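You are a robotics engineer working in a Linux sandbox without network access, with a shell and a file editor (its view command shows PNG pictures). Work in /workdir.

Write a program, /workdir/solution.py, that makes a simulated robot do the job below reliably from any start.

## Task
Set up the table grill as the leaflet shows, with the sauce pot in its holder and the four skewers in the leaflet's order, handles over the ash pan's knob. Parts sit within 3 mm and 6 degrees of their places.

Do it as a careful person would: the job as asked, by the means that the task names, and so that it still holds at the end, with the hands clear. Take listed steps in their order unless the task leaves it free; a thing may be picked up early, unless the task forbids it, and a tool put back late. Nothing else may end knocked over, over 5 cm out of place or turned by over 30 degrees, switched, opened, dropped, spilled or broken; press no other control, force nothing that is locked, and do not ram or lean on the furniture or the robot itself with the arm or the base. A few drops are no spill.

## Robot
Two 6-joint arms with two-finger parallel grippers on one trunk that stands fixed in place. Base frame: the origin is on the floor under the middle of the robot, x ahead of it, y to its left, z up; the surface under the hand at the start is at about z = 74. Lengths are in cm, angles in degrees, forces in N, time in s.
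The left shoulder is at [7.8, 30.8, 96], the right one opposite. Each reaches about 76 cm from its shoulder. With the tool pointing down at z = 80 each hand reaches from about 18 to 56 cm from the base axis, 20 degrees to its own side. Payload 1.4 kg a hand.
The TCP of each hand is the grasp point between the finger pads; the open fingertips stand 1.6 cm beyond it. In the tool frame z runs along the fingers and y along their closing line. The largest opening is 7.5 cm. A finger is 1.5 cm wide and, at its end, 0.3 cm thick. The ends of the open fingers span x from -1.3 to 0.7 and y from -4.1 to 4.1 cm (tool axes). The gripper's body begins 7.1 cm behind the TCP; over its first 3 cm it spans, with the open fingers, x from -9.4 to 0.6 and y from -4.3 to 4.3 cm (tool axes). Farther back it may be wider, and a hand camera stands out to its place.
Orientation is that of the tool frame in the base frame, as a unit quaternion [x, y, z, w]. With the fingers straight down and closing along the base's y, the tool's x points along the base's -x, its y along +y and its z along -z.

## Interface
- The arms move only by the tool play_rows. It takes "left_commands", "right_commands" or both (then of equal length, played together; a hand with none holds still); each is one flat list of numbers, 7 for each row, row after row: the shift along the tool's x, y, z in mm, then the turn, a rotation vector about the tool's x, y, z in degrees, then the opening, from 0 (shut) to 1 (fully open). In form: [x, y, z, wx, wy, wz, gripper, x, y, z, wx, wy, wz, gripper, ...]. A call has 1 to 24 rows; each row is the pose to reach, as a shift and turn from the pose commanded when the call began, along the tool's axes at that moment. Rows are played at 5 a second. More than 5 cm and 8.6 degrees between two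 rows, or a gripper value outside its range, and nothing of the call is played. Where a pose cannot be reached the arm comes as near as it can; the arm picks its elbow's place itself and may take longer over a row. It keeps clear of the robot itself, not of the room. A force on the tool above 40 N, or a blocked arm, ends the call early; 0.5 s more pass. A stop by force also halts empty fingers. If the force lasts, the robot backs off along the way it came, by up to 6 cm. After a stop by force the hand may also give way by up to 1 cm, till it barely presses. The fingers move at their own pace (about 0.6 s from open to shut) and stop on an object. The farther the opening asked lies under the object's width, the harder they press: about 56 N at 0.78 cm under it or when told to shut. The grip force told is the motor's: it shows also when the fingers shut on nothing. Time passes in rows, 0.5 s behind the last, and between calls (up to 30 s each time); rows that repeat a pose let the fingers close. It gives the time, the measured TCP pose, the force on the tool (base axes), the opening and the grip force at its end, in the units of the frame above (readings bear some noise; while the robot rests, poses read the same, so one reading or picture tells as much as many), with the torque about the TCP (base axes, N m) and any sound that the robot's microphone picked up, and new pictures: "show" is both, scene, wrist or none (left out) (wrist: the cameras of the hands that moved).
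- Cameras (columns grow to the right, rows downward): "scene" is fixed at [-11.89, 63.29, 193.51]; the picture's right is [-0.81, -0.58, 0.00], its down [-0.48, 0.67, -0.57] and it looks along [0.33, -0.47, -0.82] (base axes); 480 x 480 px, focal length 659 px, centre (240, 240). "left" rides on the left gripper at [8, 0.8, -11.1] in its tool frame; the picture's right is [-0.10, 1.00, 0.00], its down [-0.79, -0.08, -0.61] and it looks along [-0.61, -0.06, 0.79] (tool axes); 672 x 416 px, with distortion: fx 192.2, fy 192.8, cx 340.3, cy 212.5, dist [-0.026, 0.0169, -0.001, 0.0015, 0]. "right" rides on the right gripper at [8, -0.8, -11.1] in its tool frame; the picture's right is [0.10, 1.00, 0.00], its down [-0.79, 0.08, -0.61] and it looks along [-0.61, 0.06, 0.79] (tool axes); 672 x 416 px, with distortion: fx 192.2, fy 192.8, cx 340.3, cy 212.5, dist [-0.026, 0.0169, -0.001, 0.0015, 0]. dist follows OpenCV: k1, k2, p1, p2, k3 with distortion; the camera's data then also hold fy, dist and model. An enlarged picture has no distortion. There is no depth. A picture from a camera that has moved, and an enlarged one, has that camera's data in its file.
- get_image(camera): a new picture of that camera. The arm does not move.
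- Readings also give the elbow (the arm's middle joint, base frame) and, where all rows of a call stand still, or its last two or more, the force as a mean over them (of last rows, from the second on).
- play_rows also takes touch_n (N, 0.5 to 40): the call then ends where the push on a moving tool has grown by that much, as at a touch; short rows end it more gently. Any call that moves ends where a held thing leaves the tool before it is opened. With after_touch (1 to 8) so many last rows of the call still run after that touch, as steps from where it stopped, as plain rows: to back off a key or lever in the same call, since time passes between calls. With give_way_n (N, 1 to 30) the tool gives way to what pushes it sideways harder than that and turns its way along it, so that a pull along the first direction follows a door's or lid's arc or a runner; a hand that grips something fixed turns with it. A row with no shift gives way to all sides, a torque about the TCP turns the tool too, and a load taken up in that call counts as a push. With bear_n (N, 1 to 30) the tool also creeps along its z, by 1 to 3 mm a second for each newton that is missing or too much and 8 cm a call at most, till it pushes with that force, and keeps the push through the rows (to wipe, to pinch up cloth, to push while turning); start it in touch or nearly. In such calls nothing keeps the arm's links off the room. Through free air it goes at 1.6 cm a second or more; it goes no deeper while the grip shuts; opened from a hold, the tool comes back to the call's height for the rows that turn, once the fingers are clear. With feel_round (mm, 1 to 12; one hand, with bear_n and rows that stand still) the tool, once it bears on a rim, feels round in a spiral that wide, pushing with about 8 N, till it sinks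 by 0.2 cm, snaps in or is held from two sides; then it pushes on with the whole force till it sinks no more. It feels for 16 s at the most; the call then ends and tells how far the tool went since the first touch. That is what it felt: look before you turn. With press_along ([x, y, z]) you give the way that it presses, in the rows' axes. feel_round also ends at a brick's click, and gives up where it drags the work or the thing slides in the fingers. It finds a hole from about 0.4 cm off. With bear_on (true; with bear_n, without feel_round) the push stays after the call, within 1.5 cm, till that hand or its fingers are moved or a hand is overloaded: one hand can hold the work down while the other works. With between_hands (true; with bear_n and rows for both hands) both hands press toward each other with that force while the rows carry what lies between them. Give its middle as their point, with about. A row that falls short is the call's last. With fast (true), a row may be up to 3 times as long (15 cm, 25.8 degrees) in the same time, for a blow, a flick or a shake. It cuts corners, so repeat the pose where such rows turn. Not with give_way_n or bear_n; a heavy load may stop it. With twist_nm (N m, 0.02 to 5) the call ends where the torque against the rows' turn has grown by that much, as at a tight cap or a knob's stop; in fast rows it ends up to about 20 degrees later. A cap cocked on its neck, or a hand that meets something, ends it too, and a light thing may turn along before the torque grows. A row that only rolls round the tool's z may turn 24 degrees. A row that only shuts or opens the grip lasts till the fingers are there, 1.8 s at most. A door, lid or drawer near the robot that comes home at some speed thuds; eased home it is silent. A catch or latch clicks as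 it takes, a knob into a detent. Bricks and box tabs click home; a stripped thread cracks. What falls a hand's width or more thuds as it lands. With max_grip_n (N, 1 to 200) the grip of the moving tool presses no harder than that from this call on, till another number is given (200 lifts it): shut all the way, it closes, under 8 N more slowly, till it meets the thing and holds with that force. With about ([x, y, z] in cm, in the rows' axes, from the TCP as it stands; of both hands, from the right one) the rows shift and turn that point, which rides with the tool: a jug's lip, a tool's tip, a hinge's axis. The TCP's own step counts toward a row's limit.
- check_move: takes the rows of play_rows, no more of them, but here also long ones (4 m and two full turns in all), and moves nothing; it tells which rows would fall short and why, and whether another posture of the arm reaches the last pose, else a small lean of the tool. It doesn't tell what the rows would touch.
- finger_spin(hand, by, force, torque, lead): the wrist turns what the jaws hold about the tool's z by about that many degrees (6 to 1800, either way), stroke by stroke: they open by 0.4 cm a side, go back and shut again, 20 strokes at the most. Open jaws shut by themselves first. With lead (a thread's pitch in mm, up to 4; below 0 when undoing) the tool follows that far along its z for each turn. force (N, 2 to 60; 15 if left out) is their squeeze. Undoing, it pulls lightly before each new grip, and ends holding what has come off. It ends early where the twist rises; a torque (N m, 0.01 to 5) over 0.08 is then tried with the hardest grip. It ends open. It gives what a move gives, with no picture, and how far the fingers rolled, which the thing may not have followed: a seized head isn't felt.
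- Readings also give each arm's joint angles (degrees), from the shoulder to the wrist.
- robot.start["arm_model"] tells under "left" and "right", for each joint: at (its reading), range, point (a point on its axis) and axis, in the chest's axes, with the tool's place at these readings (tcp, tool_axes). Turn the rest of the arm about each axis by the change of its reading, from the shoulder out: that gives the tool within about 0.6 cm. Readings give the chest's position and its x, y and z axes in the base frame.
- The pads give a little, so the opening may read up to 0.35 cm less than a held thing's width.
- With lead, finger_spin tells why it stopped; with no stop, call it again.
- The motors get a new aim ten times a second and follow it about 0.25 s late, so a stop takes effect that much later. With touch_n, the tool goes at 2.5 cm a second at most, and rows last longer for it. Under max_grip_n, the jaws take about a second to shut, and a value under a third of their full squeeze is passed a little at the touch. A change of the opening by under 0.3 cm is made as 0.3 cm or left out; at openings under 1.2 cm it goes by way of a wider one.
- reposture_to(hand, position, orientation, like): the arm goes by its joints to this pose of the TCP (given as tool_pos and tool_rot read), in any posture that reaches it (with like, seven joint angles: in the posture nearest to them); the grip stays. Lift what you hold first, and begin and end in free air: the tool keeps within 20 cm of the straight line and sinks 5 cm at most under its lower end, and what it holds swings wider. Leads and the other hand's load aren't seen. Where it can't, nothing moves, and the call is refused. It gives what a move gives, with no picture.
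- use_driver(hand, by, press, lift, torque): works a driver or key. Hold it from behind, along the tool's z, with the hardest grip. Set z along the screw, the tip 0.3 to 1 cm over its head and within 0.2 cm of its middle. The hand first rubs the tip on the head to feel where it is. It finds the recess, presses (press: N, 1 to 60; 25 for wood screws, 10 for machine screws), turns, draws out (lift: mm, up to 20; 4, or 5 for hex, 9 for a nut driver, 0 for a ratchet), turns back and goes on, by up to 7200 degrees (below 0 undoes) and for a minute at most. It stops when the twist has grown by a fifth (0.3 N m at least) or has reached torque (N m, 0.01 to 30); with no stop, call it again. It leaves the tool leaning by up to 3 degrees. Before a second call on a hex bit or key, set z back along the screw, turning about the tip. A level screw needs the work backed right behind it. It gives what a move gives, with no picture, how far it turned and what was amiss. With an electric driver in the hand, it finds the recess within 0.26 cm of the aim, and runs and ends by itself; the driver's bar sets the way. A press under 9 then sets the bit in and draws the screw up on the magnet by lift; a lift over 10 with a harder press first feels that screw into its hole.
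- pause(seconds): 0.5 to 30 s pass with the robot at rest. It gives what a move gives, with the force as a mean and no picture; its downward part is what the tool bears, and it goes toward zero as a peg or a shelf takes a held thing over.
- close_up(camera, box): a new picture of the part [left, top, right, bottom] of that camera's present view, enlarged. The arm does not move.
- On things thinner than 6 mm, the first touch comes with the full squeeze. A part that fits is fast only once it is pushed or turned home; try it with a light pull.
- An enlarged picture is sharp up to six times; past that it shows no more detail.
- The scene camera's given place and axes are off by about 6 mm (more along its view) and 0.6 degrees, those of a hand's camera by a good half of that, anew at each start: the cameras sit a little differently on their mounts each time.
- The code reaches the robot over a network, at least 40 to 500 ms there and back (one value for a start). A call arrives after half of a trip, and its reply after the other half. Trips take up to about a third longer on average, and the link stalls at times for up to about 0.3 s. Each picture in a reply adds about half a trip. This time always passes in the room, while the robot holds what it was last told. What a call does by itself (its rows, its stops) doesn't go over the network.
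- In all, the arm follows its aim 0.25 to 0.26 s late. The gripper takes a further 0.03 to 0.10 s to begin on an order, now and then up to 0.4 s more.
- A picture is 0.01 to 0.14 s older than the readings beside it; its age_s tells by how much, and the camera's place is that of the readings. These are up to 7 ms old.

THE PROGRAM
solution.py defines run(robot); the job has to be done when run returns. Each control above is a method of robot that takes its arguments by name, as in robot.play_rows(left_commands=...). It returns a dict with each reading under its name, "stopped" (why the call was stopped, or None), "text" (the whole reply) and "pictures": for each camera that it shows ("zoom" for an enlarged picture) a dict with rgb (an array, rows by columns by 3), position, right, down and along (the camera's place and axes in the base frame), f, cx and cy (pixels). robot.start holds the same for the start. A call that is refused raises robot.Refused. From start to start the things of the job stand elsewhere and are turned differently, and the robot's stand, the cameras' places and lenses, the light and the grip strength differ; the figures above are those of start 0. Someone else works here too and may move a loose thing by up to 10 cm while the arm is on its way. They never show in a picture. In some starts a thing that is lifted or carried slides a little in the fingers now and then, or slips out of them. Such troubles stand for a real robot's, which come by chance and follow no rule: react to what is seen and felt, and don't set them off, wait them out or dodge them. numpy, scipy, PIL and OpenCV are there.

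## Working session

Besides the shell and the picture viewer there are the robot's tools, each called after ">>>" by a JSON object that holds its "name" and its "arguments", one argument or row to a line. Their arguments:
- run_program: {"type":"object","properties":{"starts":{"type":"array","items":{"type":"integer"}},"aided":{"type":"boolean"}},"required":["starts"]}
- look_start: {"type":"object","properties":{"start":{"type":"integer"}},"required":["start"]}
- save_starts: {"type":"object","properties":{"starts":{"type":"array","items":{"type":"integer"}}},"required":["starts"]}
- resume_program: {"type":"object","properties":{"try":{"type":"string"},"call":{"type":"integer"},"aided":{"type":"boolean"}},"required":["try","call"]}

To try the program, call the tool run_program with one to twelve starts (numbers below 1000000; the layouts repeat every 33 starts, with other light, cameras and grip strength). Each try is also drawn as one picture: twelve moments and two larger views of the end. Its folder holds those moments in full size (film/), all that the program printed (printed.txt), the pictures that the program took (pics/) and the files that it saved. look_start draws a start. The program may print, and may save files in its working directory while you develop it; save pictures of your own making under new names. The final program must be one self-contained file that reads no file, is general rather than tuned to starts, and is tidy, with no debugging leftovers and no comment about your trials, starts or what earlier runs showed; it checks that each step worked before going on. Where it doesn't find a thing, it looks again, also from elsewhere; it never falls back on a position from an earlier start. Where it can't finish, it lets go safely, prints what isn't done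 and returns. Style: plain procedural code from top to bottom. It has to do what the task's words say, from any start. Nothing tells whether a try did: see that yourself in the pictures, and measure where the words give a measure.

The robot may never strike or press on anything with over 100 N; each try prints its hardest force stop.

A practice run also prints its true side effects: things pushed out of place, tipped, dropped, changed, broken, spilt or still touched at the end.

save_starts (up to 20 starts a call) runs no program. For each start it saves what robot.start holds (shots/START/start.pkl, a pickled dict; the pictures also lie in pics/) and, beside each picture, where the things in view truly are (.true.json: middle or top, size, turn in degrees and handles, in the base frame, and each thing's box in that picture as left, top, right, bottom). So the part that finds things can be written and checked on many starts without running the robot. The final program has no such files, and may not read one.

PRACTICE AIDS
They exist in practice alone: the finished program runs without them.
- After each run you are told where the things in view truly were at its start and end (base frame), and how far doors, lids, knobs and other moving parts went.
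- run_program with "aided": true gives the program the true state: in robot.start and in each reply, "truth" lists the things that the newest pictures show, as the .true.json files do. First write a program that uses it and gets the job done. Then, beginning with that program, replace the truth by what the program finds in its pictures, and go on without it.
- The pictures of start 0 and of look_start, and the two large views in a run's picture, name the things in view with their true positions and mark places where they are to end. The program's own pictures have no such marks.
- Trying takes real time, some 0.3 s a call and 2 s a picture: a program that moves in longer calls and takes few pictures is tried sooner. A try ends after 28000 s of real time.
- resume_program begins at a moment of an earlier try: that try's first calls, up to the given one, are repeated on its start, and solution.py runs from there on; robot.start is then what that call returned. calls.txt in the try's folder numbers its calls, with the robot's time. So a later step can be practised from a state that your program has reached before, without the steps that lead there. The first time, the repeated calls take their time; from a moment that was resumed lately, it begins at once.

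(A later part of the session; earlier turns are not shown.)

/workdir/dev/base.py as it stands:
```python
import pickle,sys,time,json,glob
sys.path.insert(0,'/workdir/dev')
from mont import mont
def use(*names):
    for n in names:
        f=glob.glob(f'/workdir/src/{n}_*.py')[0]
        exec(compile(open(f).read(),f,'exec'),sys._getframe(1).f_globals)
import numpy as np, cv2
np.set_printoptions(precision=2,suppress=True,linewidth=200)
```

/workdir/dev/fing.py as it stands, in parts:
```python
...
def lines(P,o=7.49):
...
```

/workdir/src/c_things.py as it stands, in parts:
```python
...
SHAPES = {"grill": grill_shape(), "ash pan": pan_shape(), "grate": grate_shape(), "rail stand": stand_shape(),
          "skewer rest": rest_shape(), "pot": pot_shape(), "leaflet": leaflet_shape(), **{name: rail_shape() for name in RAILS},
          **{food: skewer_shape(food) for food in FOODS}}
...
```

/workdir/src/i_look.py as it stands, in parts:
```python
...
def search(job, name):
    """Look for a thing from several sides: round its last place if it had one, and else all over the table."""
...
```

```bash
cd /workdir && grep -v "  reach\|  register\|  ease" runs/036_start218/trace.txt | cut -c1-200 | awk -F'[][ ]' '$2>=425' | grep -v "home\|^.*STATE" | head -120; sed -n 1,12p runs/036_start218/trace.txt | cut -c1-200 >/dev/null; grep "plan " runs/036_start218/trace.txt
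```

```text
[425 1112 1286] look 67 rl corr 0.14 0.4 *grill 0.63/11137 *ash p 0.35/1673 *grate 0.74/11966 peppe 0.48/301  | ash pan true [ 0.24 -2.16  2.8 ] err [0.18 0.03 0.01] yaw 0.2 tilt 0 est 0.0 | grate tru
[425 1112 1286] inspected ash p [0.42 0.01 0.01 0.16] grate [-0.    0.04  0.07  0.16]
[425 1112 1286] bring first rail 1.47 left 16 True
[432 1138 1305] look 68 l corr 0.36 0.5 leafl 0.34/257 *first 0.76/2338 
[435 1144 1312] look 69 l corr 0.04 0.0 leafl 0.35/244 *first 0.73/2424 
[438 1150 1318] look 70 l corr 0.10 0.3 leafl 0.40/224 *first 0.50/2907 
[439 1153 1321] closed first rail 0.27 [-0.02  0.04  0.01  0.2  -0.21 -0.29]
[447 1170 1350] look 71 lr corr 0.89 0.7 *grill 0.66/6888 ash p 0.40/1212 *first 0.68/4806 sausa 0.37/400 peppe 0.41/533 chees 0.47/478 
[452 1182 1365] look 72 lr corr 0.07 0.3 *grill 0.70/5732 ash p 0.28/662 *first 0.74/4212 sausa 0.46/313 peppe 0.38/467 
[456 1189 1376] look 73 lr corr 0.15 0.2 *grill 0.70/5962 ash p 0.24/532 *first 0.75/4065 sausa 0.31/299 maize 0.43/543 peppe 0.39/436 
[461 1199 1393] look 74 lr corr 0.14 0.2 *grill 0.72/6144 ash p 0.42/544 leafl 0.50/598 *first 0.75/3887 sausa 0.33/234 maize 0.43/437 peppe 0.42/337 
[469 1215 1413] look 75 lr corr 0.18 0.2 *grill 0.72/7263 ash p 0.34/1134 *first 0.74/4062 sausa 0.48/282 peppe 0.34/331 
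[469 1215 1413] done first rail [ 0.05 -0.01  0.05  0.73]
[469 1215 1413] bring second rail 1.59 left 16 True
[473 1226 1423] look 76 l corr 0.40 1.0 *secon 0.80/2122 
[476 1233 1429] look 77 l corr 0.12 0.2 *secon 0.64/2403 
[479 1239 1435] look 78 l corr 0.05 0.2 *secon 0.49/2892 
[480 1242 1437] closed second rail 0.27 [-0.08 -0.13  0.07  0.13 -0.33 -0.13]
[488 1260 1468] look 79 lr corr 0.57 1.2 *grill 0.70/5444 ash p 0.14/1137 skewe 0.39/810 *secon 0.68/3562 sausa 0.47/432 maize 0.47/633 peppe 0.43/494 chees 0.48/534 
[493 1273 1488] look 80 lr corr 0.11 0.2 *grill 0.67/5687 ash p 0.36/1613 skewe 0.38/515 *secon 0.65/3688 sausa 0.49/383 peppe 0.45/535 
[497 1280 1503] look 81 lr corr 0.13 0.2 *grill 0.69/5925 ash p 0.24/1458 *secon 0.65/3666 maize 0.47/233 peppe 0.45/290  | second rail true [-0.02 -4.92 10.  ] err [-0.05 -0.17  1.5 ] yaw 0.2 tilt 0 
[501 1286 1517] look 82 lr corr 0.06 0.1 *grill 0.70/6772 ash p 0.24/1664 *secon 0.66/3683  | second rail true [-0.02 -4.92 10.  ] err [-0.03 -0.17  0.57] yaw 0.2 tilt 0 est 0.0
[509 1303 1540] look 83 lr corr 0.10 0.2 *grill 0.74/5613 ash p 0.37/1396 *secon 0.77/3669 sausa 0.44/257 peppe 0.36/243  | second rail true [-0.02 -4.92 10.  ] err [-0.03 -0.14  0.03] yaw 0.1 tilt 0 
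[509 1303 1540] done second rail [-0.06 -0.06  0.03  0.21]
[509 1303 1540] bring pot 0.00 right 0 True
[516 1326 1557] look 84 r corr 0.33 0.3 ash p 0.31/643 grate 0.44/469 *pot 0.82/1145 
[519 1333 1563] look 85 r corr 0.09 0.3 grate 0.49/301 *pot 0.75/1353 
[522 1339 1569] look 86 r corr 0.05 0.1 *pot 0.74/1635 peppe 0.49/458 
[523 1343 1572] closed pot 4.64 [-0.21 -0.01  0.03  0.02 -0.24  0.05]
[532 1364 1606] look 87 rl corr 0.77 0.2 *grill 0.54/7607 ash p 0.36/1624 *pot 0.74/1245 
[538 1381 1629] look 88 rl corr 0.09 0.1 *grill 0.61/6104 ash p 0.42/1405 *pot 0.79/1014 
[542 1388 1640] look 89 rl corr 0.08 0.2 *grill 0.65/6208 ash p 0.41/1383 *pot 0.76/655 
[549 1403 1656] look 90 r corr 0.03 0.1 *grill 0.64/3692 *pot 0.18/617 
[549 1403 1656] done pot None
[558 1431 1681]   locate pot share 0.13 colour 0.02 length 496 [35.43 -3.63 79.07] 150
[558 1431 1681]   locate pot share 0.12 colour 0.01 length 495 [35.44 -3.61 79.08] 90
[558 1431 1682]   locate pot share 0.78 colour 0.74 length 461 [34.29 -1.44 74.  ] 9
[558 1431 1682]   locate pot share 0.26 colour 0.49 length 415 [20.07  4.38 74.  ] -11
[558 1431 1682]   locate pot share 0.12 colour 0.00 length 105 [49.37 -7.8  74.  ] -11
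[558 1431 1682] bring pot 2.00 right 12 True
[566 1462 1704] look 91 r corr 0.15 0.2 grill 0.30/3927 *pot 0.92/373 
[569 1469 1710] look 92 r corr 0.14 0.2 grill 0.36/4174 *pot 0.93/401 
[572 1475 1715] look 93 r corr 0.11 0.1 grill 0.42/5689 *pot 0.97/382 
[573 1479 1718] closed pot 4.65 [-0.1  -0.09 -0.13  0.2  -0.24 -0.1 ]
[583 1504 1758] look 94 rl corr 0.22 0.6 *grill 0.50/7402 ash p 0.17/822 *pot 0.75/1633 leafl 0.49/736 
[588 1517 1775] look 95 rl corr 0.03 0.1 *grill 0.56/6447 ash p 0.16/650 *pot 0.69/1449 secon 0.41/907 
[592 1524 1787] look 96 rl corr 0.05 0.1 *grill 0.55/5857 *pot 0.75/1083 secon 0.13/432 ash p 0.13/602 
[600 1540 1804] look 97 rl corr 0.06 0.1 *grill 0.61/6062 ash p 0.14/727 *pot 0.08/1230 secon 0.25/1441 
[600 1540 1804] done pot None
[609 1571 1830]   locate pot share 0.14 colour 0.17 length 476 [33.72 -3.3  78.85] 152
[609 1571 1830]   locate pot share 0.15 colour 0.16 length 455 [33.62 -3.24 78.83] 122
[609 1571 1830]   locate pot share 0.28 colour 0.58 length 423 [32.9  -2.22 74.  ] -7
[609 1571 1830]   locate pot share 0.23 colour 0.49 length 526 [18.4   3.76 74.  ] 11
[609 1571 1830]   locate pot share 0.09 colour 0.00 length 77 [47.94 -6.25 74.  ] -13
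[614 1584 1843]   locate pot share 0.32 colour 0.09 length 458 [35.45 -3.52 79.07] 150
[614 1584 1843]   locate pot share 0.32 colour 0.10 length 458 [35.45 -3.52 79.07] 180
[614 1584 1844]   locate pot share 0.35 colour 0.59 length 422 [33.02 -2.35 74.  ] -4
[614 1584 1844]   locate pot share 0.00 colour 0.00 length 0 [50.9  4.5 74. ] -11
[614 1584 1844]   locate pot share 0.18 colour 0.43 length 375 [19.18  3.67 74.  ] 13
[622 1613 1864]   locate pot share 0.25 colour 0.14 length 461 [34.08 -2.62 78.99] -149
[622 1613 1864]   locate pot share 0.25 colour 0.10 length 456 [34.08 -2.62 79.  ] -179
[622 1613 1865]   locate pot share 0.80 colour 0.72 length 367 [34.   -4.12 74.  ] 3
[622 1613 1865]   locate pot share 0.20 colour 0.41 length 696 [19.01 -8.03 74.  ] -12
[622 1613 1865]   locate pot share 0.79 colour 0.69 length 317 [34.28 -4.1  74.  ] 4
[622 1613 1865] bring pot 2.00 right 12 True
[627 1627 1877] look 98 r corr 0.42 0.9 *pot 0.83/357 
[631 1638 1884] look 99 r corr 0.13 0.1 grill 0.48/5240 *pot 0.73/456 
[634 1644 1889] look 100 r corr 0.13 0.1 *pot 0.80/436 
[635 1648 1891] closed pot 4.64 [ 0.07 -0.03 -0.15 -0.12 -0.08 -0.16]
[645 1673 1926]   RIVAL second rail [0.38 0.32 0.1  0.45 0.01 0.27] [-0.21  0.11  0.08  3.98 -0.22  0.29]
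[645 1673 1927] look 101 rl corr 0.30 0.5 *grill 0.49/7491 ash p 0.15/1133 *pot 0.75/1706 peppe 0.50/487 
[650 1686 1943] look 102 rl corr 0.03 0.1 *grill 0.56/6537 ash p 0.10/842 *pot 0.75/1532 secon 0.38/951 
[654 1694 1953] look 103 rl corr 0.05 0.2 *grill 0.54/6076 ash p 0.12/772 grate 0.48/969 *pot 0.79/1169 secon 0.32/388 peppe 0.46/556 
[662 1709 1970] look 104 rl corr 0.07 0.1 *grill 0.56/6280 *pot 0.06/1216 secon 0.38/1437 peppe 0.50/409 ash p 0.12/782 
[662 1709 1970] done pot None
[671 1742 1998]   locate pot share 0.12 colour 0.00 length 481 [35.63 -3.09 79.03] 149
[671 1742 1999]   locate pot share 0.12 colour 0.00 length 485 [35.63 -3.09 79.03] 119
[671 1742 1999]   locate pot share 0.47 colour 0.66 length 600 [36.48  9.06 74.  ] -7
[671 1742 1999]   locate pot share 0.46 colour 0.63 length 601 [36.48  9.08 74.  ] 8
[671 1742 1999]   locate pot share 0.20 colour 0.49 length 648 [18.8   3.85 74.  ] 12
[676 1754 2011]   locate pot share 0.24 colour 0.00 length 451 [35.41 -3.56 79.06] 150
[676 1754 2011]   locate pot share 0.24 colour 0.00 length 452 [35.38 -3.56 79.06] 180
[676 1754 2012]   locate pot share 0.47 colour 0.66 length 519 [36.55  9.03 74.  ] -8
[676 1754 2012]   locate pot share 0.47 colour 0.67 length 519 [36.53  9.03 74.  ] 3
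[676 1754 2012]   locate pot share 0.00 colour 0.00 length 0 [50.9  4.5 74. ] -9
[684 1783 2033]   locate pot share 0.19 colour 0.00 length 464 [33.97 -3.04 79.02] -149
[684 1783 2033]   locate pot share 0.20 colour 0.00 length 460 [33.97 -3.05 79.02] -179
[684 1783 2033]   locate pot share 0.41 colour 0.67 length 287 [36.69  8.31 74.  ] -12
[684 1783 2033]   locate pot share 0.50 colour 0.70 length 246 [36.22  9.18 74.  ] 8
[684 1783 2034]   locate pot share 0.48 colour 0.71 length 252 [36.23  9.08 74.  ] 0
[684 1783 2034] bring pot 0.00 right 40 True
[689 1801 2048] look 105 r corr 0.18 0.4 grill 0.40/282 skewe 0.48/500 *pot 0.26/1131 peppe 0.45/282 
[689 1801 2048]   locate pot share 0.00 colour 0.00 length 0 [34.4  -3.73 79.  ] 121
[689 1801 2048]   locate pot share 0.00 colour 0.00 length 0 [34.4  -3.73 79.  ] -179
[689 1801 2049]   locate pot share 0.51 colour 0.78 length 1128 [36.16  9.13 74.  ] 9
[689 1801 2049]   locate pot share 0.51 colour 0.77 length 1154 [36.12  9.16 74.  ] 1
[689 1801 2049]   locate pot share 0.52 colour 0.76 length 1155 [36.12  9.15 74.  ] -8
[689 1801 2049] TROUBLE the pot is not seen where it was 
[691 1811 2054] bring pot 0.02 right 44 True
[695 1819 2062] look 106 r corr 0.08 0.3 grill 0.48/729 *pot 0.28/1166 maize 0.45/301 peppe 0.50/262 
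[695 1819 2062]   locate pot share 0.23 colour 0.00 length 112 [34.8  -3.67 79.02] -180
[695 1819 2062]   locate pot share 0.21 colour 0.00 length 114 [34.79 -3.57 78.99] -150
[695 1819 2062]   locate pot share 0.49 colour 0.71 length 1161 [36.3   9.24 74.  ] -9
[695 1819 2062]   locate pot share 0.49 colour 0.74 length 1161 [36.28  9.27 74.  ] 16
[695 1819 2062]   locate pot share 0.48 colour 0.72 length 1156 [36.42  9.05 74.  ] 7
[695 1819 2062] TROUBLE the pot is not seen where it was 
[706 1856 2092]   locate pot share 0.23 colour 0.00 length 107 [33.74 -3.69 78.92] -28
[706 1856 2092]   locate pot share 0.25 colour 0.00 length 109 [33.74 -3.69 78.92] 122
[706 1856 2092]   locate pot share 0.45 colour 0.78 length 575 [36.08  9.76 74.  ] -1
[706 1856 2092]   locate pot share 0.44 colour 0.76 length 567 [36.08  9.76 74.  ] 7
[706 1856 2092]   locate pot share 0.17 colour 0.48 length 676 [18.81 11.01 74.  ] 11
[711 1869 2104]   locate pot share 0.20 colour 0.00 length 390 [34.8  -3.06 78.96] -120
[711 1869 2104]   locate pot share 0.20 colour 0.00 length 390 [34.8  -3.06 78.96] 150
[711 1869 2105]   locate pot share 0.50 colour 0.83 length 563 [36.21  9.63 74.  ] 0
[711 1869 2105]   locate pot share 0.50 colour 0.83 length 558 [36.16  9.64 74.  ] 13
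[711 1869 2105]   locate pot share 0.49 colour 0.83 length 557 [36.19  9.64 74.  ] -9
[719 1898 2126]   locate pot share 0.30 colour 0.00 length 596 [34.76 -3.89 79.07] 151
[719 1898 2126]   locate pot share 0.31 colour 0.00 length 597 [34.74 -3.88 79.09] 121
[719 1898 2127]   locate pot share 0.52 colour 0.67 length 558 [36.6   8.69 74.  ] 3
[719 1898 2127]   locate pot share 0.52 colour 0.66 length 557 [36.62  8.67 74.  ] -8
[24 54 181] plan 7 [ 42.98 -18.06  74.     0.     0.   -59.82] [('ash pan', 'right')]
[96 256 362] plan 1 [ 42.76 -17.66  74.     0.     0.   -58.12] []
```

View /workdir/runs/036_start218/film.png

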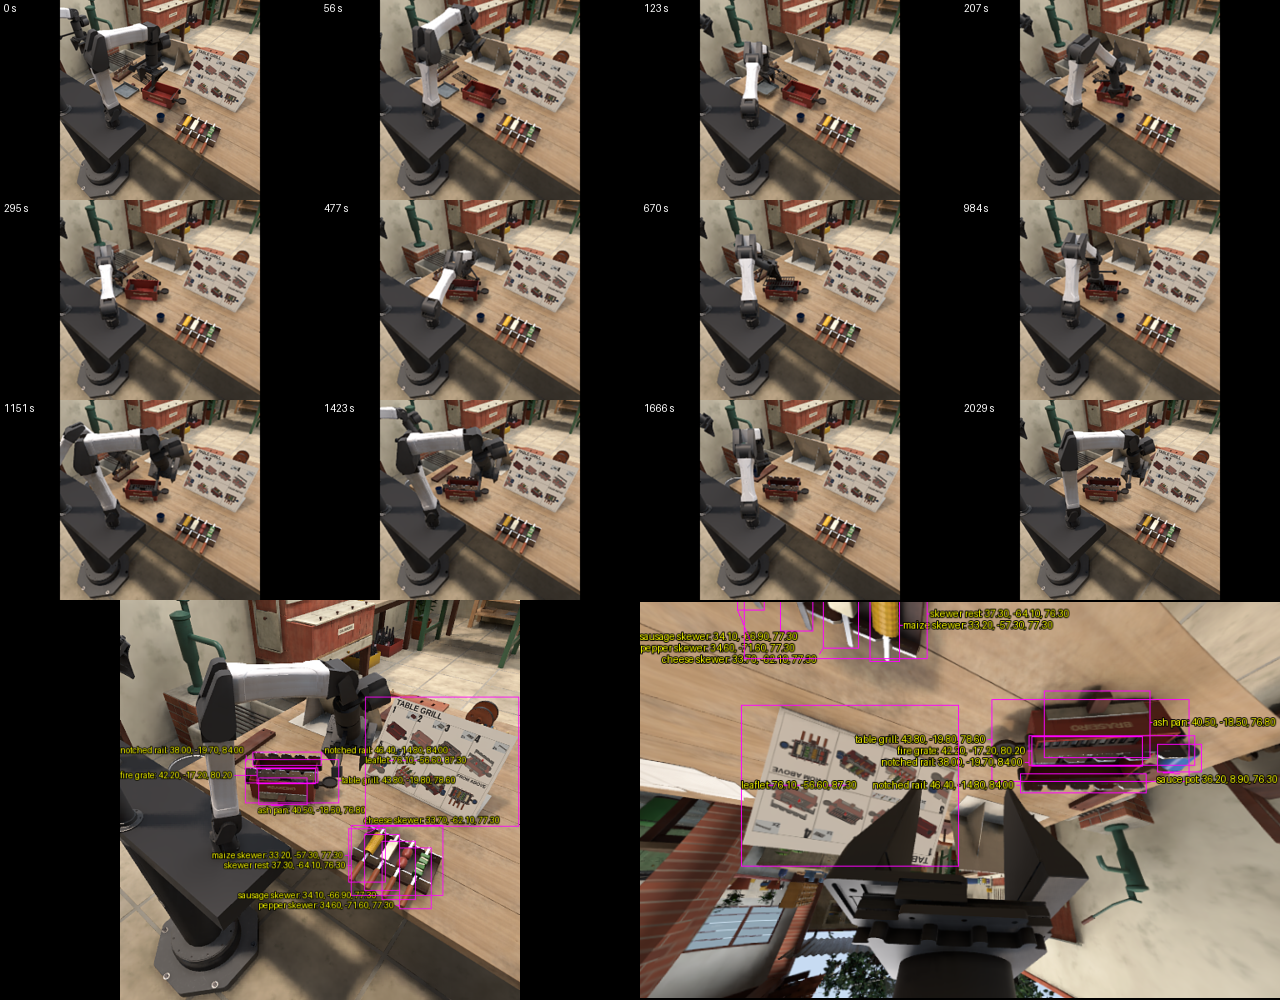

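```bash
cd /workdir/dev && cat > /tmp/t.py <<'EOF'
from lib import *
import re,glob,collections
print({n:round(SHAPES[n]['outline']) for n in SHAPES})
L=collections.defaultdict(list)
for f in glob.glob('/workdir/runs/03[3456]_start*/trace.txt'):
    held=None;lines=open(f).read().split('\n')
    for i,l in enumerate(lines):
        m=re.search(r'\] closed (.*?) [0-9.]+ \[',l)
        if m: held=m.group(1)
        if '] done' in l or 'TROUBLE' in l: held=None
        if held and '] look' in l:
            m=re.search(r'\*'+re.escape(held[:5])+r' ([0-9.]+)/(\d+)',l)
            if m:
                L[held].append(int(m.group(2)))
                if 'SLID' in lines[i-1]: L['S '+held].append(int(m.group(2)))
for k in sorted(L): print(k,len(L[k]),np.percentile(L[k],[0,1,5,25,50,100]).round())
EOF
./py /tmp/t.py; grep -h "SLID" ../runs/03[3456]_start*/trace.txt | sed 's/.*SLID //' | awk -F'[][]' '{split($4,a," "); if (a[5]>8||a[5]<-8) print}' 
```

```text
{'grill': 281, 'ash pan': 154, 'grate': 346, 'rail stand': 78, 'skewer rest': 199, 'pot': 25, 'leaflet': 144, 'first rail': 71, 'second rail': 71, 'sausage': 45, 'maize': 47, 'pepper': 82, 'cheese': 54}
S ash pan 12 [ 4622.  4790.  5460.  7133.  9270. 11195.]
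S cheese 6 [1637. 1642. 1663. 1768. 1919. 2076.]
S first rail 4 [3585. 3596. 3640. 3860. 3986. 4198.]
S grate 35 [  863.  1269.  2293. 15371. 21495. 26709.]
S maize 10 [ 905.  918.  971. 1796. 1854. 2180.]
S pepper 8 [2079. 2091. 2141. 2399. 2536. 2797.]
S sausage 6 [2183. 2185. 2193. 2226. 2238. 2251.]
S second rail 11 [1967. 1979. 2028. 2573. 3006. 3721.]
ash pan 396 [ 2787.  3550.  5246.  6531.  7301. 11350.]
cheese 202 [ 765.  806. 1617. 1800. 1895. 2833.]
first rail 275 [1733. 1919. 2038. 3317. 3585. 4990.]
grate 465 [  840.  1525.  3279. 13786. 17805. 27795.]
grill 283 [ 3465.  4358.  5011.  7428.  9214. 14384.]
maize 259 [ 590.  760.  934. 1774. 1938. 2738.]
pepper 243 [ 817.  850. 2044. 2270. 2435. 3891.]
pot 288 [ 494.  562.  639.  873. 1040. 1706.]
sausage 222 [ 781.  829. 1831. 2028. 2150. 2902.]
second rail 258 [1829. 1956. 2098. 2672. 3286. 4653.]
maize [0.26 0.64 0.38 0.43] [-0.05  0.01 -0.36 -0.01  8.39  0.02]
maize [0.63 0.81 0.74 0.78] [  0.29   0.03   0.25  -0.03 -19.74  -0.07]
second rail [0.41 0.72 0.47 0.53] [ 0.15  0.    0.34 -0.03  8.37  0.03]
grate [0.78 0.78 0.46 0.87] [ 0.03  0.01 -0.02  0.1  20.56 -0.13]
grate [0.71 0.92 0.84 0.6 ] [ 0.6   0.01  0.56 -0.16 24.05  0.26]
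grate [0.37 0.72 0.49 0.55] [ 0.65  0.   -0.   -0.04 22.55  0.18]
grate [0.25 0.61 0.68 0.54] [ 0.04 -0.   -0.03  0.2  17.91  0.03]
grate [0.27 0.53 0.42 0.5 ] [-0.02  0.    0.71  0.   17.88  0.01]
grate [0.27 0.48 0.45 0.47] [-0.08  0.    0.89  0.17 17.43 -0.28]
grate [0.5  0.57 0.44 0.47] [ 1.44 -0.01  1.46  0.35 10.03 -0.66]
grate [0.39 0.4  0.61 0.43] [ 0.99 -0.06  1.98  0.66 10.99 -0.95]
grate [0.7  0.7  0.5  0.81] [-0.79 -0.   -0.05 -0.1  18.11  0.07]
```

```bash
cd /workdir && sed -n 1,54p src/g_plan.py; sed -n 91,200p src/g_plan.py
```

```text
# ---------------------------------------------------------------- the relief of the table, and grasps

CELL, CORNER, CELLS = 0.4, np.array([0.0, -104.0]), (280, 470)
PLATFORM = box(0, 16, -48, 48, TABLE, 85)


def relief(placed, margin=0.0):
    """The height of these (name, pose) pairs over each cell of the table, widened by a margin."""
    heights = np.full(CELLS, TABLE, np.float32)
    solids = [carry(T, solid.reshape(-1, 3)) for name, T in placed for solid in SHAPES[name]["bulk"]] + [PLATFORM.reshape(-1, 3)]
    for corners in sorted(solids, key=lambda corners: corners[:, 2].max()):
        outline = cv2.convexHull(np.rint((corners[:, :2] - CORNER)[:, ::-1] / CELL * 16).astype(np.int32))
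        cv2.fillConvexPoly(heights, outline, float(corners[:, 2].max()), shift=4)
    size = 2 * int(round(margin / CELL)) + 1
    return cv2.dilate(heights, cv2.getStructuringElement(cv2.MORPH_ELLIPSE, (size, size)))


def under(grid, points):
    cells = np.clip((points[..., :2] - CORNER.astype(np.float32)) / CELL + 0.5, 0, np.array(CELLS, np.float32) - 1).astype(int)
    return grid[cells[..., 0], cells[..., 1]]


def spread_out(poses, points):
    """The points as each of many poses carries them."""
    return in_camera(np.eye(4), poses, points)


def standing(job, leave=()):
    """The (name, pose) pairs of all things that no hand holds."""
    gone = [n for name in job.on if name in leave or job.on[name] in SIDE for n in with_load(job, name)]
    return [(name, where(job, name)) for name in job.place if name not in gone]


def wire(solids, step):
    """Points along the edges of solids."""
    points = []
    for low, high in solids:
        for a, b in [*zip(low, high), *zip(low, np.roll(low, 1, 0)), *zip(high, np.roll(high, 1, 0))]:
            points += list(np.linspace(a, b, int(np.linalg.norm(b - a) / step) + 2))
    points = np.array(points)
    return points[np.unique(np.rint(points / (0.6 * step)), axis=0, return_index=True)[1]]


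BODY = wire(hand_solids(7.5)[-2:-1] + CAMERA_SOLIDS + [rod(-4.4, 0, 3.2, -14, -9.3, sides=8)], 2.0)
SKIN = {name: wire(shape["bulk"], 2.0) for name, shape in SHAPES.items()}


def finger_points(opening):
    """Points on the fingers, whose backs count as running straight from tip to root."""
    solids, points = np.array(finger_solids(opening)), []
    for inner, _, back, front in np.vstack([solids[[0, 6], 0], solids[:, 1]]):
        back[0] = np.interp(back[2], (-6.9, 1.55), (-10, -0.65))
        points += [inner, *np.linspace(front, back, int((front[0] - back[0]) / 1.3) + 2)]
    return np.array(points)

EXTREMES = np.array([(x, y * s, z) for x, y, z in ((0.6, 4.1, 1.6), (-1.3, 4.1, 1.6), (1, 5.4, -4.5), (-5.4, 5.4, -4.5),
                                                   (-10, 6.4, -6.9), (10.3, 2, -11), (10.3, 2, -13.5)) for s in (-1, 1)])


def reach_cost(job, hand, tools, rise=7.0, spare=0.0):
    """The cost of holding the tool in each of these poses and a little above it; infinite out of reach or at the robot's body."""
    room = np.minimum(joint_room(joints_to(job, hand, tools)), joint_room(joints_to(job, hand, shift(0, 0, rise) @ tools)) + 2) - spare
    x, y, z = np.moveaxis(spread_out(tools, EXTREMES), 2, 0)
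    body = np.minimum(np.maximum(x - 16.6, z - 85.6), np.hypot(x - 6, np.abs(y) - 30) - 7.5).min(1)
    return np.where((room > 5) & (body > 1.3), (np.maximum(15 - room, 0) / 7) ** 2 + np.maximum(3 - body, 0), np.inf)


def crowding(grids, tools, opening):
    """The cost of what stands close to the open hand in these poses; infinite where the hand would touch it."""
    fingers, body = spread_out(tools, finger_points(opening)), spread_out(tools, BODY)
    tight, wide = ((under(grids[k], fingers) > fingers[..., 2] + 0.15).any(1) | (under(grids[k + 1], body) > body[..., 2] - 0.6 - k).any(1)
                   for k in (0, 1))
    return np.where(tight, np.inf, 2.0 * wide)


def surroundings(placed):
    return [relief(placed, margin) for margin in (0.0, 0.8, 1.6)]


def grasp_costs(job, name, poses, grids=None, opening="opening"):
    """The cost of each hand's each grasp on a thing in each of these poses, among what the grids hold."""
    costs = np.zeros((2, len(GRASPS[name]), len(poses)))
    for k, grasp in enumerate(GRASPS[name]):
        held = job.on[name] in SIDE and job.grasp[job.on[name]]["number"] == k
        tools = poses @ (inv(job.place[name]) if held else grasp["pose"])
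        costs[:, k] = [reach_cost(job, hand, tools, spare=3 * (opening == "release" and not held)) + grasp["cost"] / 2 for hand in SIDE]
        some = np.isfinite(costs[:, k]).any(0)
        if grids is not None and some.any():
            costs[:, k, some] += crowding(grids, tools[some], grasp[opening])
    return costs


# ---------------------------------------------------------------- where the parts belong, and how they get there

PAN_STOP, PAN_START = 3.7, 13.4


def seats_for(job, name):
    """The poses on the grill in which a part is in its place."""
    if name in FOODS:
        return [shift(SLOTS[job.order.index(name)], 0, 11.8)]
    return seats_on(job, name, "grill")[:1 if name == "ash pan" else None]


def nearest_seat(job, name):
    """The seat that a part on the grill is closest to."""
    T = job.place[name]
    seats = [seat @ spin(2, yaw_of(inv(seat) @ T)) for seat in seats_for(job, name)] if name == "pot" else seats_for(job, name)
    return min(seats, key=lambda seat: np.dot(gap(seat, T), (1, 0.05)))


def seat_costs(job, name, grills, seat, grids=None):
    """The cost of each hand's each grasp for bringing a part to a seat, for each of these poses of the grill."""
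    if name != "ash pan":
        return grasp_costs(job, name, grills @ seat, grids, "release")
    return np.maximum(*(grasp_costs(job, name, grills @ shift(0, -out, 0.3) @ seat, grids, "release") for out in (PAN_STOP, PAN_START)))


def lifting_costs(job, name, leave=()):
    """The cost of each hand's each grasp on a thing as it stands; of a held thing, only the present grasp is to be had."""
    hand = job.on[name]
    if hand not in SIDE:
        return grasp_costs(job, name, where(job, name)[None], surroundings(standing(job, [name, *leave])))[..., 0] + job.setbacks[name]
    costs = np.full(job.setbacks[name].shape, np.inf)
    costs[list(SIDE).index(hand), job.grasp[hand]["number"]] = 0
    return costs


def seating_costs(job, name, grill):
    """The costs for each hand, grasp and seat, with the grill in this pose."""
    load = with_load(job, "grill")
    grids = surroundings([(n, grill @ inv(where(job, "grill")) @ T if n in load else T) for n, T in standing(job, [name])])
    costs = [seat_costs(job, name, grill[None], seat, grids) for seat in seats_for(job, name)]
    return np.concatenate(costs, 2) + job.setbacks[name][..., None]


def cheapest(costs):
    """The least cost, and the hand, the grasp's number and any further index that go with it."""
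    side, *rest = np.unravel_index(costs.argmin(), costs.shape)
    return costs.min(), list(SIDE)[side], *rest


def filled(x0, x1, y0, y1, step=2.0):
    return flats(np.linspace(x0, x1, int((x1 - x0) / step) + 2), np.linspace(y0, y1, int((y1 - y0) / step) + 2), [0], 0)[:, :3, 3]


def footprint(name):
    low, high = SHAPES[name]["corners"].min(0), SHAPES[name]["corners"].max(0)
    if name == "ash pan":
        return np.vstack([filled(-8, 8, -0.3, 12), filled(-1.3, 1.3, -3.1, 0)])
    return SKIN[name] if name == "pot" else filled(low[0], high[0], low[1], high[1])


def distances(taken):
    """For each cell the distance to the nearest cell that is taken."""
    return np.minimum(cv2.distanceTransform((~taken).astype(np.uint8), cv2.DIST_L2, 5) * CELL, 50)


def parking(job, name, seating, way=None):
    """The best way to set a thing down elsewhere on the table, clear of the grill's way, so that it can go to its seat from there."""
    x0, x1, y0, y1 = job.table
    here, others = where(job, name), standing(job, [name])
    spots = flats(np.arange(x0, min(x1, 66), 1.5), np.arange(y0, y1, 1.5), yaw_of(here) + np.arange(0, 360, 20),
                  TABLE + (1.4 if name in FOODS else 0))
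```

```bash
cd /workdir && grep -A1 "SLID grate" runs/03[3456]_start*/trace.txt | grep -v "^--" | grep -v start218 | sed 's/runs\///; s/\/trace.txt//' | sed -E 's/ (sausa|maize|peppe|chees|skewe|leafl|ash p|rail |secon|first|pot) [0-9.]+\/[0-9]+//g' | cut -c1-200; grep -A2 "19.74" runs/03[3456]_start*/trace.txt | cut -c1-250
```

```text
033_start111:[288 698 887]   SLID grate [0.65 0.73 0.43 0.4 ] [ 0.02 -0.02  0.03  0.02 -1.98 -0.19]
033_start111-[288 698 888] look 47 lr corr 0.51 0.7 *grill 0.58/5917 *grate 0.81/24291  | grate true [ -2.38 -10.98  11.5 ] err [-0.04  0.05  0.38] yaw 0.3 tilt 4 est 3.9
033_start120:[318 746 812]   SLID grate [0.55 0.66 0.53 0.45] [ 0.32  0.03  0.39 -0.16  1.05 -0.18]
033_start120-[318 746 812] look 45 lr corr 0.32 0.3 *grill 0.80/8034 *grate 0.84/19672  | grate true [-0.36 -0.18 11.4 ] err [ 0.02 -0.01  0.07] yaw -0.2 tilt 2 est 1.9
033_start121:[226 536 658]   SLID grate [0.49 0.75 0.46 0.48] [ 0.04  0.01  0.01 -0.17 -2.12 -0.03]
033_start121-[226 536 659] look 34 rl corr 0.40 2.1 *grill 0.65/6323 *grate 0.75/23396  | grate true [-0.89 10.73 12.7 ] err [-0.49  0.04  0.42] yaw -0.3 tilt 1 est 0.4
033_start121:[233 557 682]   SLID grate [0.5  0.68 0.52 0.42] [ 0.3   0.01  0.34  0.19 -1.48  0.14]
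033_start121-[233 557 682] look 35 rl corr 0.68 1.6 *grill 0.76/3002 *grate 0.72/23869  | grate true [ 0.49 -0.07 11.1 ] err [0.12 0.09 0.31] yaw -0.5 tilt 1 est 0.6
033_start128:[265 726 851]   SLID grate [0.38 0.71 0.33 0.39] [ 0.28  0.05  0.45  0.25 -2.96  0.06]
033_start128-[265 726 851] look 43 lr corr 0.79 1.6 *grill 0.56/5521 *grate 0.79/26370  | grate true [ -1.68 -10.69  11.2 ] err [-0.2   0.14  0.26] yaw -0.9 tilt 2 est 2.4
033_start128:[274 757 885]   SLID grate [0.45 0.69 0.53 0.41] [ 0.36  0.02  0.22  0.17 -0.92 -0.09]
033_start128-[274 757 885] look 44 lr corr 0.20 0.2 *grill 0.64/4720 *grate 0.81/21981  | grate true [ 0.29 -0.07 11.3 ] err [-0.1   0.21  0.09] yaw 0.2 tilt 2 est 1.5
033_start130:[487 1156 1349]   SLID grate [0.6  0.72 0.52 0.48] [-0.01 -0.   -0.34  0.05  2.4  -0.13]
033_start130-[487 1156 1349] look 82 rl corr 0.51 0.9 *grill 0.81/8155 *grate 0.85/20224  | grate true [ -0.66 -11.1   14.7 ] err [0.01 0.01 0.1 ] yaw 0.5 tilt 1 est 1.0
033_start99:[283 707 862]   SLID grate [0.45 0.83 0.51 0.6 ] [ 0.03  0.01 -0.03  0.35 -6.04 -0.26]
033_start99-[283 707 862] look 42 l corr 0.26 0.6 *grate 0.84/14728 
034_start109:[253 580 860]   SLID grate [0.5  0.7  0.41 0.36] [-0.01 -0.06  0.08 -0.59 -2.73  0.09]
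034_start109-[253 580 860] look 38 lr corr 0.44 1.0 *grill 0.65/5088 *grate 0.83/25742  | grate true [ -1.47 -10.85  11.1 ] err [-0.04 -0.07  0.14] yaw -0.0 tilt 2 est 2.4
034_start110:[306 807 1058]   SLID grate [0.49 0.83 0.37 0.57] [ 0.01 -0.01 -0.05 -0.38 -4.34  0.37]
034_start110-[306 807 1058] look 43 l corr 0.09 0.7 *grate 0.84/13018 
034_start110:[346 906 1159]   SLID grate [0.49 0.67 0.46 0.55] [-0.53 -0.06  0.17  0.05  0.12 -0.25]
034_start110-[346 906 1160] look 50 rl corr 0.25 0.6 *grill 0.56/6707 *grate 0.75/22488  | grate true [  1.42 -11.37  12.8 ] err [-0.2   0.03  0.23] yaw -1.2 tilt 2 est 2.9
034_start118:[243 572 875]   SLID grate [0.52 0.82 0.6  0.56] [ 0.39  0.    0.19  0.11  0.36 -0.02]
034_start118-[243 572 875] look 40 lr corr 0.14 0.1 *grill 0.66/8789 *grate 0.85/15461  | grate true [-0.09  0.13  6.2 ] err [-0.15  0.03  0.07] yaw 0.0 tilt 0 est 0.4
034_start125:[281 639 927]   SLID grate [0.51 0.66 0.4  0.37] [ 0.29 -0.03  0.18  0.09 -0.34  0.06]
034_start125-[281 639 928] look 38 lr corr 0.04 0.1 *grill 0.74/4160 *grate 0.82/22906  | grate true [ 0.21  0.13 11.9 ] err [-0.01 -0.07  0.06] yaw -0.1 tilt 2 est 1.5
034_start125:[304 687 988]   SLID grate [0.78 0.78 0.46 0.87] [ 0.03  0.01 -0.02  0.1  20.56 -0.13]
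034_start125-[304 687 989] look 42 lr corr 0.11 0.0 *grill 0.66/9575 *grate 0.88/15281  | grate true [ 0.04 -0.02  6.4 ] err [-0.38 -0.06  0.21] yaw 0.1 tilt 0 est 20.5
034_start125:[311 704 1017]   SLID grate [0.35 0.58 0.31 0.24] [-0.45  0.   -0.03 -0.03 -6.16  0.02]
034_start125-[311 704 1017] look 43 lr corr 0.21 0.3 *grill 0.77/4306 *grate 0.61/2395  | grate true [0.28 0.31 7.5 ] err [ 0.02 -0.16  0.1 ] yaw -0.0 tilt 7 est 7.3
034_start125:[317 719 1038]   SLID grate [0.54 0.68 0.46 0.47] [ 0.23  0.05 -0.02  0.07 -0.26  0.  ]
034_start125-[317 719 1039] look 44 lr corr 0.13 0.6 *grill 0.83/5981 *grate 0.74/20790  | grate true [-0.35 -0.2  10.9 ] err [ 0.06 -0.04  0.08] yaw -0.1 tilt 1 est 0.8
034_start129:[198 445 674]   SLID grate [0.34 0.79 0.52 0.47] [ 0.26 -0.04  0.58  0.19 -3.33 -0.44]
034_start129-[198 445 675] look 31 lr corr 0.23 0.6 *grill 0.74/10759 *grate 0.83/19422  | grate true [-1.5  11.23 11.6 ] err [-0.01  0.06  0.09] yaw 0.5 tilt 1 est 0.7
035_start132:[236 596 674]   SLID grate [0.59 0.71 0.46 0.37] [-0.3   0.01  0.24 -0.23  0.38 -0.32]
035_start132-[236 596 674] look 35 lr corr 0.16 0.5 *grill 0.72/3771 *grate 0.75/22502  | grate true [ 0.11  0.06 11.8 ] err [0.47 0.03 0.01] yaw 0.1 tilt 0 est 0.5
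035_start133:[202 475 558]   SLID grate [0.44 0.54 0.43 0.3 ] [ 0.23 -0.05 -0.18  0.71 -0.02  0.24]
035_start133-[202 475 559] look 32 lr corr 0.15 0.5 *grill 0.70/4115 *grate 0.56/22077  | grate true [ 0.03 -0.42 11.8 ] err [-0.17  0.26  0.17] yaw 0.2 tilt 2 est 0.6
035_start136:[358 862 965]   SLID grate [0.51 0.82 0.49 0.44] [ 0.4  -0.01 -0.14  0.05 -0.42 -0.02]
035_start136-[358 862 965] look 59 rl corr 0.11 0.2 *grill 0.75/3521 *grate 0.84/21548  | grate true [-0.45  0.   11.5 ] err [-0.03 -0.04  0.08] yaw 0.1 tilt 1 est 0.7
035_start137:[195 504 611]   SLID grate [0.31 0.66 0.39 0.41] [ 0.31  0.05  0.63  0.14 -2.25  0.  ]
035_start137-[195 504 611] look 29 lr corr 0.26 0.1 *grill 0.79/5302 *grate 0.82/21495  | grate true [ 0.3 -0.1 11.1] err [-0.06  0.04  0.1 ] yaw 0.0 tilt 2 est 2.2
035_start139:[253 621 667]   SLID grate [0.5  0.6  0.42 0.45] [ 0.11 -0.08  0.57  0.12 -1.92  0.02]
035_start139-[253 621 668] look 39 lr corr 0.47 0.2 *grill 0.63/5494 *grate 0.81/24645  | grate true [ -1.13 -11.69  11.4 ] err [ 0.13 -0.04  0.22] yaw -0.1 tilt 2 est 2.5
035_start139:[260 644 689]   SLID grate [0.38 0.71 0.39 0.39] [ 0.24 -0.03  0.68 -0.09  0.31 -0.34]
035_start139-[260 644 689] look 40 lr corr 0.08 0.1 *grill 0.76/8229 *grate 0.82/20883  | grate true [-0.2  -0.09 11.2 ] err [ 0.04 -0.06  0.14] yaw 0.3 tilt 0 est 0.7
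035_start140:[229 618 724]   SLID grate [0.4  0.73 0.38 0.35] [ 0.36  0.    0.4  -0.13 -1.6  -0.08]
035_start140-[229 618 725] look 34 lr corr 0.10 0.1 *grill 0.79/5958 *grate 0.83/21228  | grate true [ 0.05 -0.16 10.8 ] err [0.04 0.04 0.09] yaw 0.2 tilt 1 est 1.3
036_start207:[194 495 568]   SLID grate [0.48 0.63 0.51 0.58] [ 0.56 -0.04 -0.54 -0.28 -0.78 -0.01]
036_start207-[194 495 569] look 30 lr corr 0.66 0.9 *grill 0.62/5645 *grate 0.84/25814  | grate true [ -2.9  -10.77  11.5 ] err [-0.06  0.07  0.18] yaw -0.1 tilt 4 est 4.5
036_start212:[309 911 900]   SLID grate [0.72 0.78 0.57 0.39] [-0.02  0.01  0.07  0.19 -3.66 -0.41]
036_start212-[309 911 901] look 45 lr corr 0.53 1.0 *grill 0.65/5235 *grate 0.82/21974  | grate true [ -0.83 -11.99  11.3 ] err [-0.04  0.    0.14] yaw 0.5 tilt 2 est 1.9
036_start219:[280 676 747]   SLID grate [0.47 0.74 0.54 0.4 ] [ 0.22  0.01 -0.3  -0.08 -0.05  0.54]
036_start219-[280 676 748] look 35 lr corr 0.38 0.7 *grill 0.68/4108 *grate 0.77/22497  | grate true [ 0.36  0.01 11.2 ] err [0.01 0.03 0.32] yaw 0.1 tilt 1 est 0.4
036_start220:[240 561 674]   SLID grate [0.55 0.7  0.52 0.53] [ 0.38 -0.12 -0.48 -0.09  0.14 -0.07]
036_start220-[240 561 675] look 37 rl corr 0.61 1.6 *grill 0.65/6318 *grate 0.76/23343  | grate true [-1.89 10.73 12.5 ] err [-0.67 -0.04 -0.06] yaw 1.4 tilt 2 est 1.7
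036_start220:[249 588 702]   SLID grate [0.58 0.77 0.47 0.65] [ 0.24 -0.02 -0.11 -0.12 -0.45  0.11]
036_start220-[249 588 703] look 38 rl corr 0.41 0.4 *grill 0.74/3330 *grate 0.79/23329  | grate true [ 0.69  0.03 11.6 ] err [-0.37 -0.06  0.11] yaw 1.0 tilt 2 est 0.5
036_start226:[295 804 885]   SLID grate [0.52 0.79 0.48 0.45] [ 0.02 -0.02 -0.04  0.51 -4.89 -0.41]
036_start226-[295 804 885] look 49 lr corr 0.19 0.4 *grill 0.68/7182 *grate 0.79/16494  | grate true [-0.56 10.11 11.8 ] err [-0.04  0.02  0.05] yaw 1.1 tilt 3 est 2.5
036_start226:[318 866 949]   SLID grate [0.59 0.69 0.41 0.69] [ 0.    0.01  0.08  0.02  2.07 -0.05]
036_start226-[318 866 949] look 53 lr corr 0.20 0.5 *grill 0.77/9167 *grate 0.69/863  | grate true [-0.06  0.28  6.2 ] err [-0.04  0.16  0.09] yaw 0.5 tilt 0 est 1.6
036_start227:[223 512 679]   SLID grate [0.44 0.56 0.48 0.47] [-0.09  0.02  0.28 -0.14 -2.02  0.13]
036_start227-[223 512 680] look 35 lr corr 0.67 1.6 *grill 0.59/5396 *grate 0.80/26709  | grate true [ -1.78 -10.65  11.3 ] err [-0.12  0.11  0.39] yaw -0.8 tilt 3 est 3.4
036_start227:[247 566 744]   SLID grate [0.7  0.7  0.5  0.81] [-0.79 -0.   -0.05 -0.1  18.11  0.07]
036_start227-[247 566 744] look 39 lr corr 0.04 0.4 *grill 0.63/9221 *grate 0.79/7900  | grate true [ 0.08 -0.14  6.3 ] err [0.24 0.07 0.65] yaw 0.5 tilt 0 est 17.7
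036_start227:[252 575 759]   SLID grate [0.42 0.49 0.32 0.31] [-0.17 -0.    0.09 -0.07 -1.52  0.  ]
036_start227-[252 575 760] look 40 lr corr 0.24 0.6 *grill 0.74/4018 *grate 0.51/2056  | grate true [ 0.3 -0.1  6.8] err [0.03 0.01 0.24] yaw 0.6 tilt 4 est 4.4
runs/033_start126/trace.txt:[25 56 87]   locate grate share 0.81 colour 0.75 length 12013 [53.89 11.19 74.  ] 90
runs/033_start126/trace.txt-[25 56 87]   locate grate share 0.69 colour 0.68 length 11088 [53.85  7.58 74.  ] 90
runs/033_start126/trace.txt-[25 56 88]   locate grate share 0.59 colour 0.60 length 12843 [53.85 14.87 74.  ] 90
--
runs/033_start130/trace.txt:[507 1198 1403] look 86 rl corr 0.10 0.2 *grill 0.71/4986 *grate 0.84/19674  | grate true [-0.21  0.01 11.5 ] err [0.28 0.03 0.03] yaw -0.0 tilt 0 est 0.3
runs/033_start130/trace.txt-[507 1198 1403] home grill grate 5.60 [0.09 0.27]
runs/033_start130/trace.txt-[508 1205 1409]   reach [0.23 0.42] [0.19 0.12 0.37]
--
runs/033_start160/trace.txt:[25 53 96]   locate grate share 0.81 colour 0.65 length 7689 [65.15 11.19 74.  ] 83
runs/033_start160/trace.txt-[25 53 96]   locate grate share 0.68 colour 0.58 length 7969 [65.38 13.03 74.  ] 84
runs/033_start160/trace.txt-[25 53 97]   locate grate share 0.52 colour 0.44 length 8267 [65.82 16.62 74.  ] 83
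--
runs/033_start160/trace.txt:[457 1040 1232]   SLID maize [0.63 0.81 0.74 0.78] [  0.29   0.03   0.25  -0.03 -19.74  -0.07]
runs/033_start160/trace.txt-[457 1040 1232] look 78 r corr 0.24 0.7 *maize 0.84/1051 
runs/033_start160/trace.txt-[459 1048 1239]   reach [0.16 0.34] [0.06 0.13 0.19]
--
runs/034_start114/trace.txt:[25 53 53]   locate grill share 0.61 colour 0.60 length 3572 [40.97 -5.19 74.  ] -97
runs/034_start114/trace.txt-[25 53 53]   locate grill share 0.91 colour 0.71 length 3183 [40.15 -5.06 74.  ] -90
runs/034_start114/trace.txt-[25 53 53]   register 0 0.86 [-0.02  0.02 -0.18 -0.33 -0.15 -0.11]
--
runs/034_start118/trace.txt:[319 742 1063]   reach [0.11 0.05] [-0.02 -0.1  -0.04]
runs/034_start118/trace.txt-[321 742 1065] look 55 l corr 0.03 0.1 *secon 0.68/2654 
runs/034_start118/trace.txt-[321 742 1065] home second rail None 0 [0.07 0.03]
--
runs/034_start122/trace.txt:[24 54 82]   locate skewer rest share 0.35 colour 0.17 length 5710 [60.37 12.19 74.  ] -37
runs/034_start122/trace.txt-[24 54 94]   locate grate share 0.82 colour 0.80 length 10641 [60.15 13.54 74.  ] 142
runs/034_start122/trace.txt-[24 54 95]   locate grate share 0.68 colour 0.68 length 11542 [58.68 14.66 74.  ] 142
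--
runs/035_start122/trace.txt:[673 1595 1628]   locate first rail share 0.30 colour 0.50 length 735 [44.43 33.19 74.4 ] 8
runs/035_start122/trace.txt-[673 1595 1628]   locate first rail share 0.32 colour 0.50 length 1757 [50.76 -7.56 80.94] -64
runs/035_start122/trace.txt-[678 1605 1635]   register 0 0.75 [ 0.01  0.12  0.04 -0.11 -0.08 -0.14]
--
runs/035_start122/trace.txt:[707 1681 1684]   locate first rail share 0.36 colour 0.50 length 1668 [44.11 34.19 74.38] 7
runs/035_start122/trace.txt-[707 1681 1684]   locate first rail share 0.33 colour 0.50 length 504 [50.4  -7.31 80.77] -63
runs/035_start122/trace.txt-[713 1693 1693]   register 0 0.81 [ 0.31 -0.2   0.1   0.04  0.36 -0.03]
--
runs/035_start122/trace.txt:[890 2117 1975]   locate first rail share 0.20 colour 0.50 length 767 [45.24 32.19 74.42] 5
runs/035_start122/trace.txt-[890 2117 1975]   locate first rail share 0.16 colour 0.50 length 1712 [50.56 -7.97 80.69] -62
runs/035_start122/trace.txt-[897 2136 1986]   register 0 0.82 [ 0.08  0.14  0.08 -0.29  0.19 -0.03]
--
runs/035_start131/trace.txt:[25 56 96]   locate rail stand share 0.79 colour 0.67 length 3231 [51.4  35.19 74.  ] 167
runs/035_start131/trace.txt-[25 56 96]   locate rail stand share 0.78 colour 0.67 length 3228 [51.42 35.17 74.  ] -13
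runs/035_start131/trace.txt-[25 56 97]   locate rail stand share 0.64 colour 0.64 length 3309 [49.48 35.62 74.  ] 167
--
runs/035_start132/trace.txt:[25 55 125]   locate grate share 0.68 colour 0.67 length 7729 [65.19 13.19 74.  ] 104
runs/035_start132/trace.txt-[25 55 125]   locate grate share 0.57 colour 0.58 length 8239 [64.67 14.93 74.  ] 103
runs/035_start132/trace.txt-[25 55 131]   locate pot share 0.87 colour 0.76 length 674 [28.49 -3.72 74.  ] -13
--
runs/035_start135/trace.txt:[12 25 22] mount left [-0.11 -0.26 -0.16  0.    0.   -0.  ] {'tips': (np.float64(0.8163508705564513), np.float64(2128.7231987448886))}
runs/035_start135/trace.txt-[25 53 46] mount right [ 0.19  0.4  -0.54 -0.   -0.    0.  ] {'tips': (np.float64(0.7786852346405688), np.float64(2223.3959655672747))}
runs/035_start135/trace.txt-[25 53 59]   locate grill share 0.64 colour 0.78 length 4570 [52.06 -3.57 74.  ] 179
--
runs/035_start135/trace.txt:[25 53 138]   legible (np.float64(53.31164319274771), ('pepper', 'sausage', 'cheese', 'maize'))
runs/035_start135/trace.txt-[25 53 140]   locate first rail share 0.74 colour 0.50 length 1678 [41.51 42.85 74.4 ] 6
runs/035_start135/trace.txt-[25 53 140]   locate first rail share 0.80 colour 0.50 length 1575 [41.05 47.22 74.4 ] 6
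--
runs/035_start135/trace.txt:[239 561 668] look 35 lr corr 0.10 0.1 *grill 0.76/8322 skewe 0.49/956 *grate 0.78/19374  | grate true [-0.   -0.09  9.6 ] err [-0.05 -0.05  0.11] yaw -0.3 tilt 0 est 0.2
runs/035_start135/trace.txt-[239 561 668] home grill grate 3.60 [0.19 0.09]
runs/035_start135/trace.txt-[240 568 673]   reach [0.24 0.11] [ 0.1  -0.18  0.1 ]
--
runs/035_start140/trace.txt:[24 56 120]   locate pot share 0.24 colour 0.58 length 296 [88.4  19.19 74.  ] 11
runs/035_start140/trace.txt-[24 56 127]   locate leaflet share 0.86 colour 0.73 length 1319 [ 72.15 -34.39  74.  ] -92
runs/035_start140/trace.txt-[24 56 128]   legible (np.float64(1.1011181845225282), ('sausage', 'maize', 'pepper', 'cheese'))
--
runs/035_start143/trace.txt:[323 834 825]   locate grate share 0.86 colour 0.72 length 6359 [65.6   5.19 74.  ] 45
runs/035_start143/trace.txt-[323 834 825]   locate grate share 0.76 colour 0.66 length 6259 [64.34  3.89 74.  ] 45
runs/035_start143/trace.txt-[323 834 825]   locate grate share 0.63 colour 0.58 length 6277 [68.1   7.81 74.  ] 45
--
runs/036_start210/trace.txt:[319 745 930]   reach [0.16 0.29] [0.13 0.04 0.25]
runs/036_start210/trace.txt-[322 745 933] look 54 lr corr 0.07 0.2 *grill 0.67/6512 *first 0.75/3462 peppe 0.45/689  | first rail true [ 0.04 -4.85 11.5 ] err [-0.02 -0.12  0.03] yaw 0.0 tilt 0 est 0.1
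runs/036_start210/trace.txt-[322 745 933] home grill first rail 1.25 [0.04 0.28]
--
runs/036_start220/trace.txt:[264 619 740]   reach [0.14 0.08] [ 0.05 -0.12 -0.07]
runs/036_start220/trace.txt-[265 622 743]   reach [0.15 0.03] [-0.03 -0.15 -0.01]
runs/036_start220/trace.txt-[268 622 748] look 42 rl corr 0.11 0.4 *grill 0.72/5402 *grate 0.80/11480 skewe 0.49/392  | grate true [-0.01 -0.07  6.4 ] err [-0.08  0.09  0.15] yaw 0.1 tilt 1 est 0.4
```

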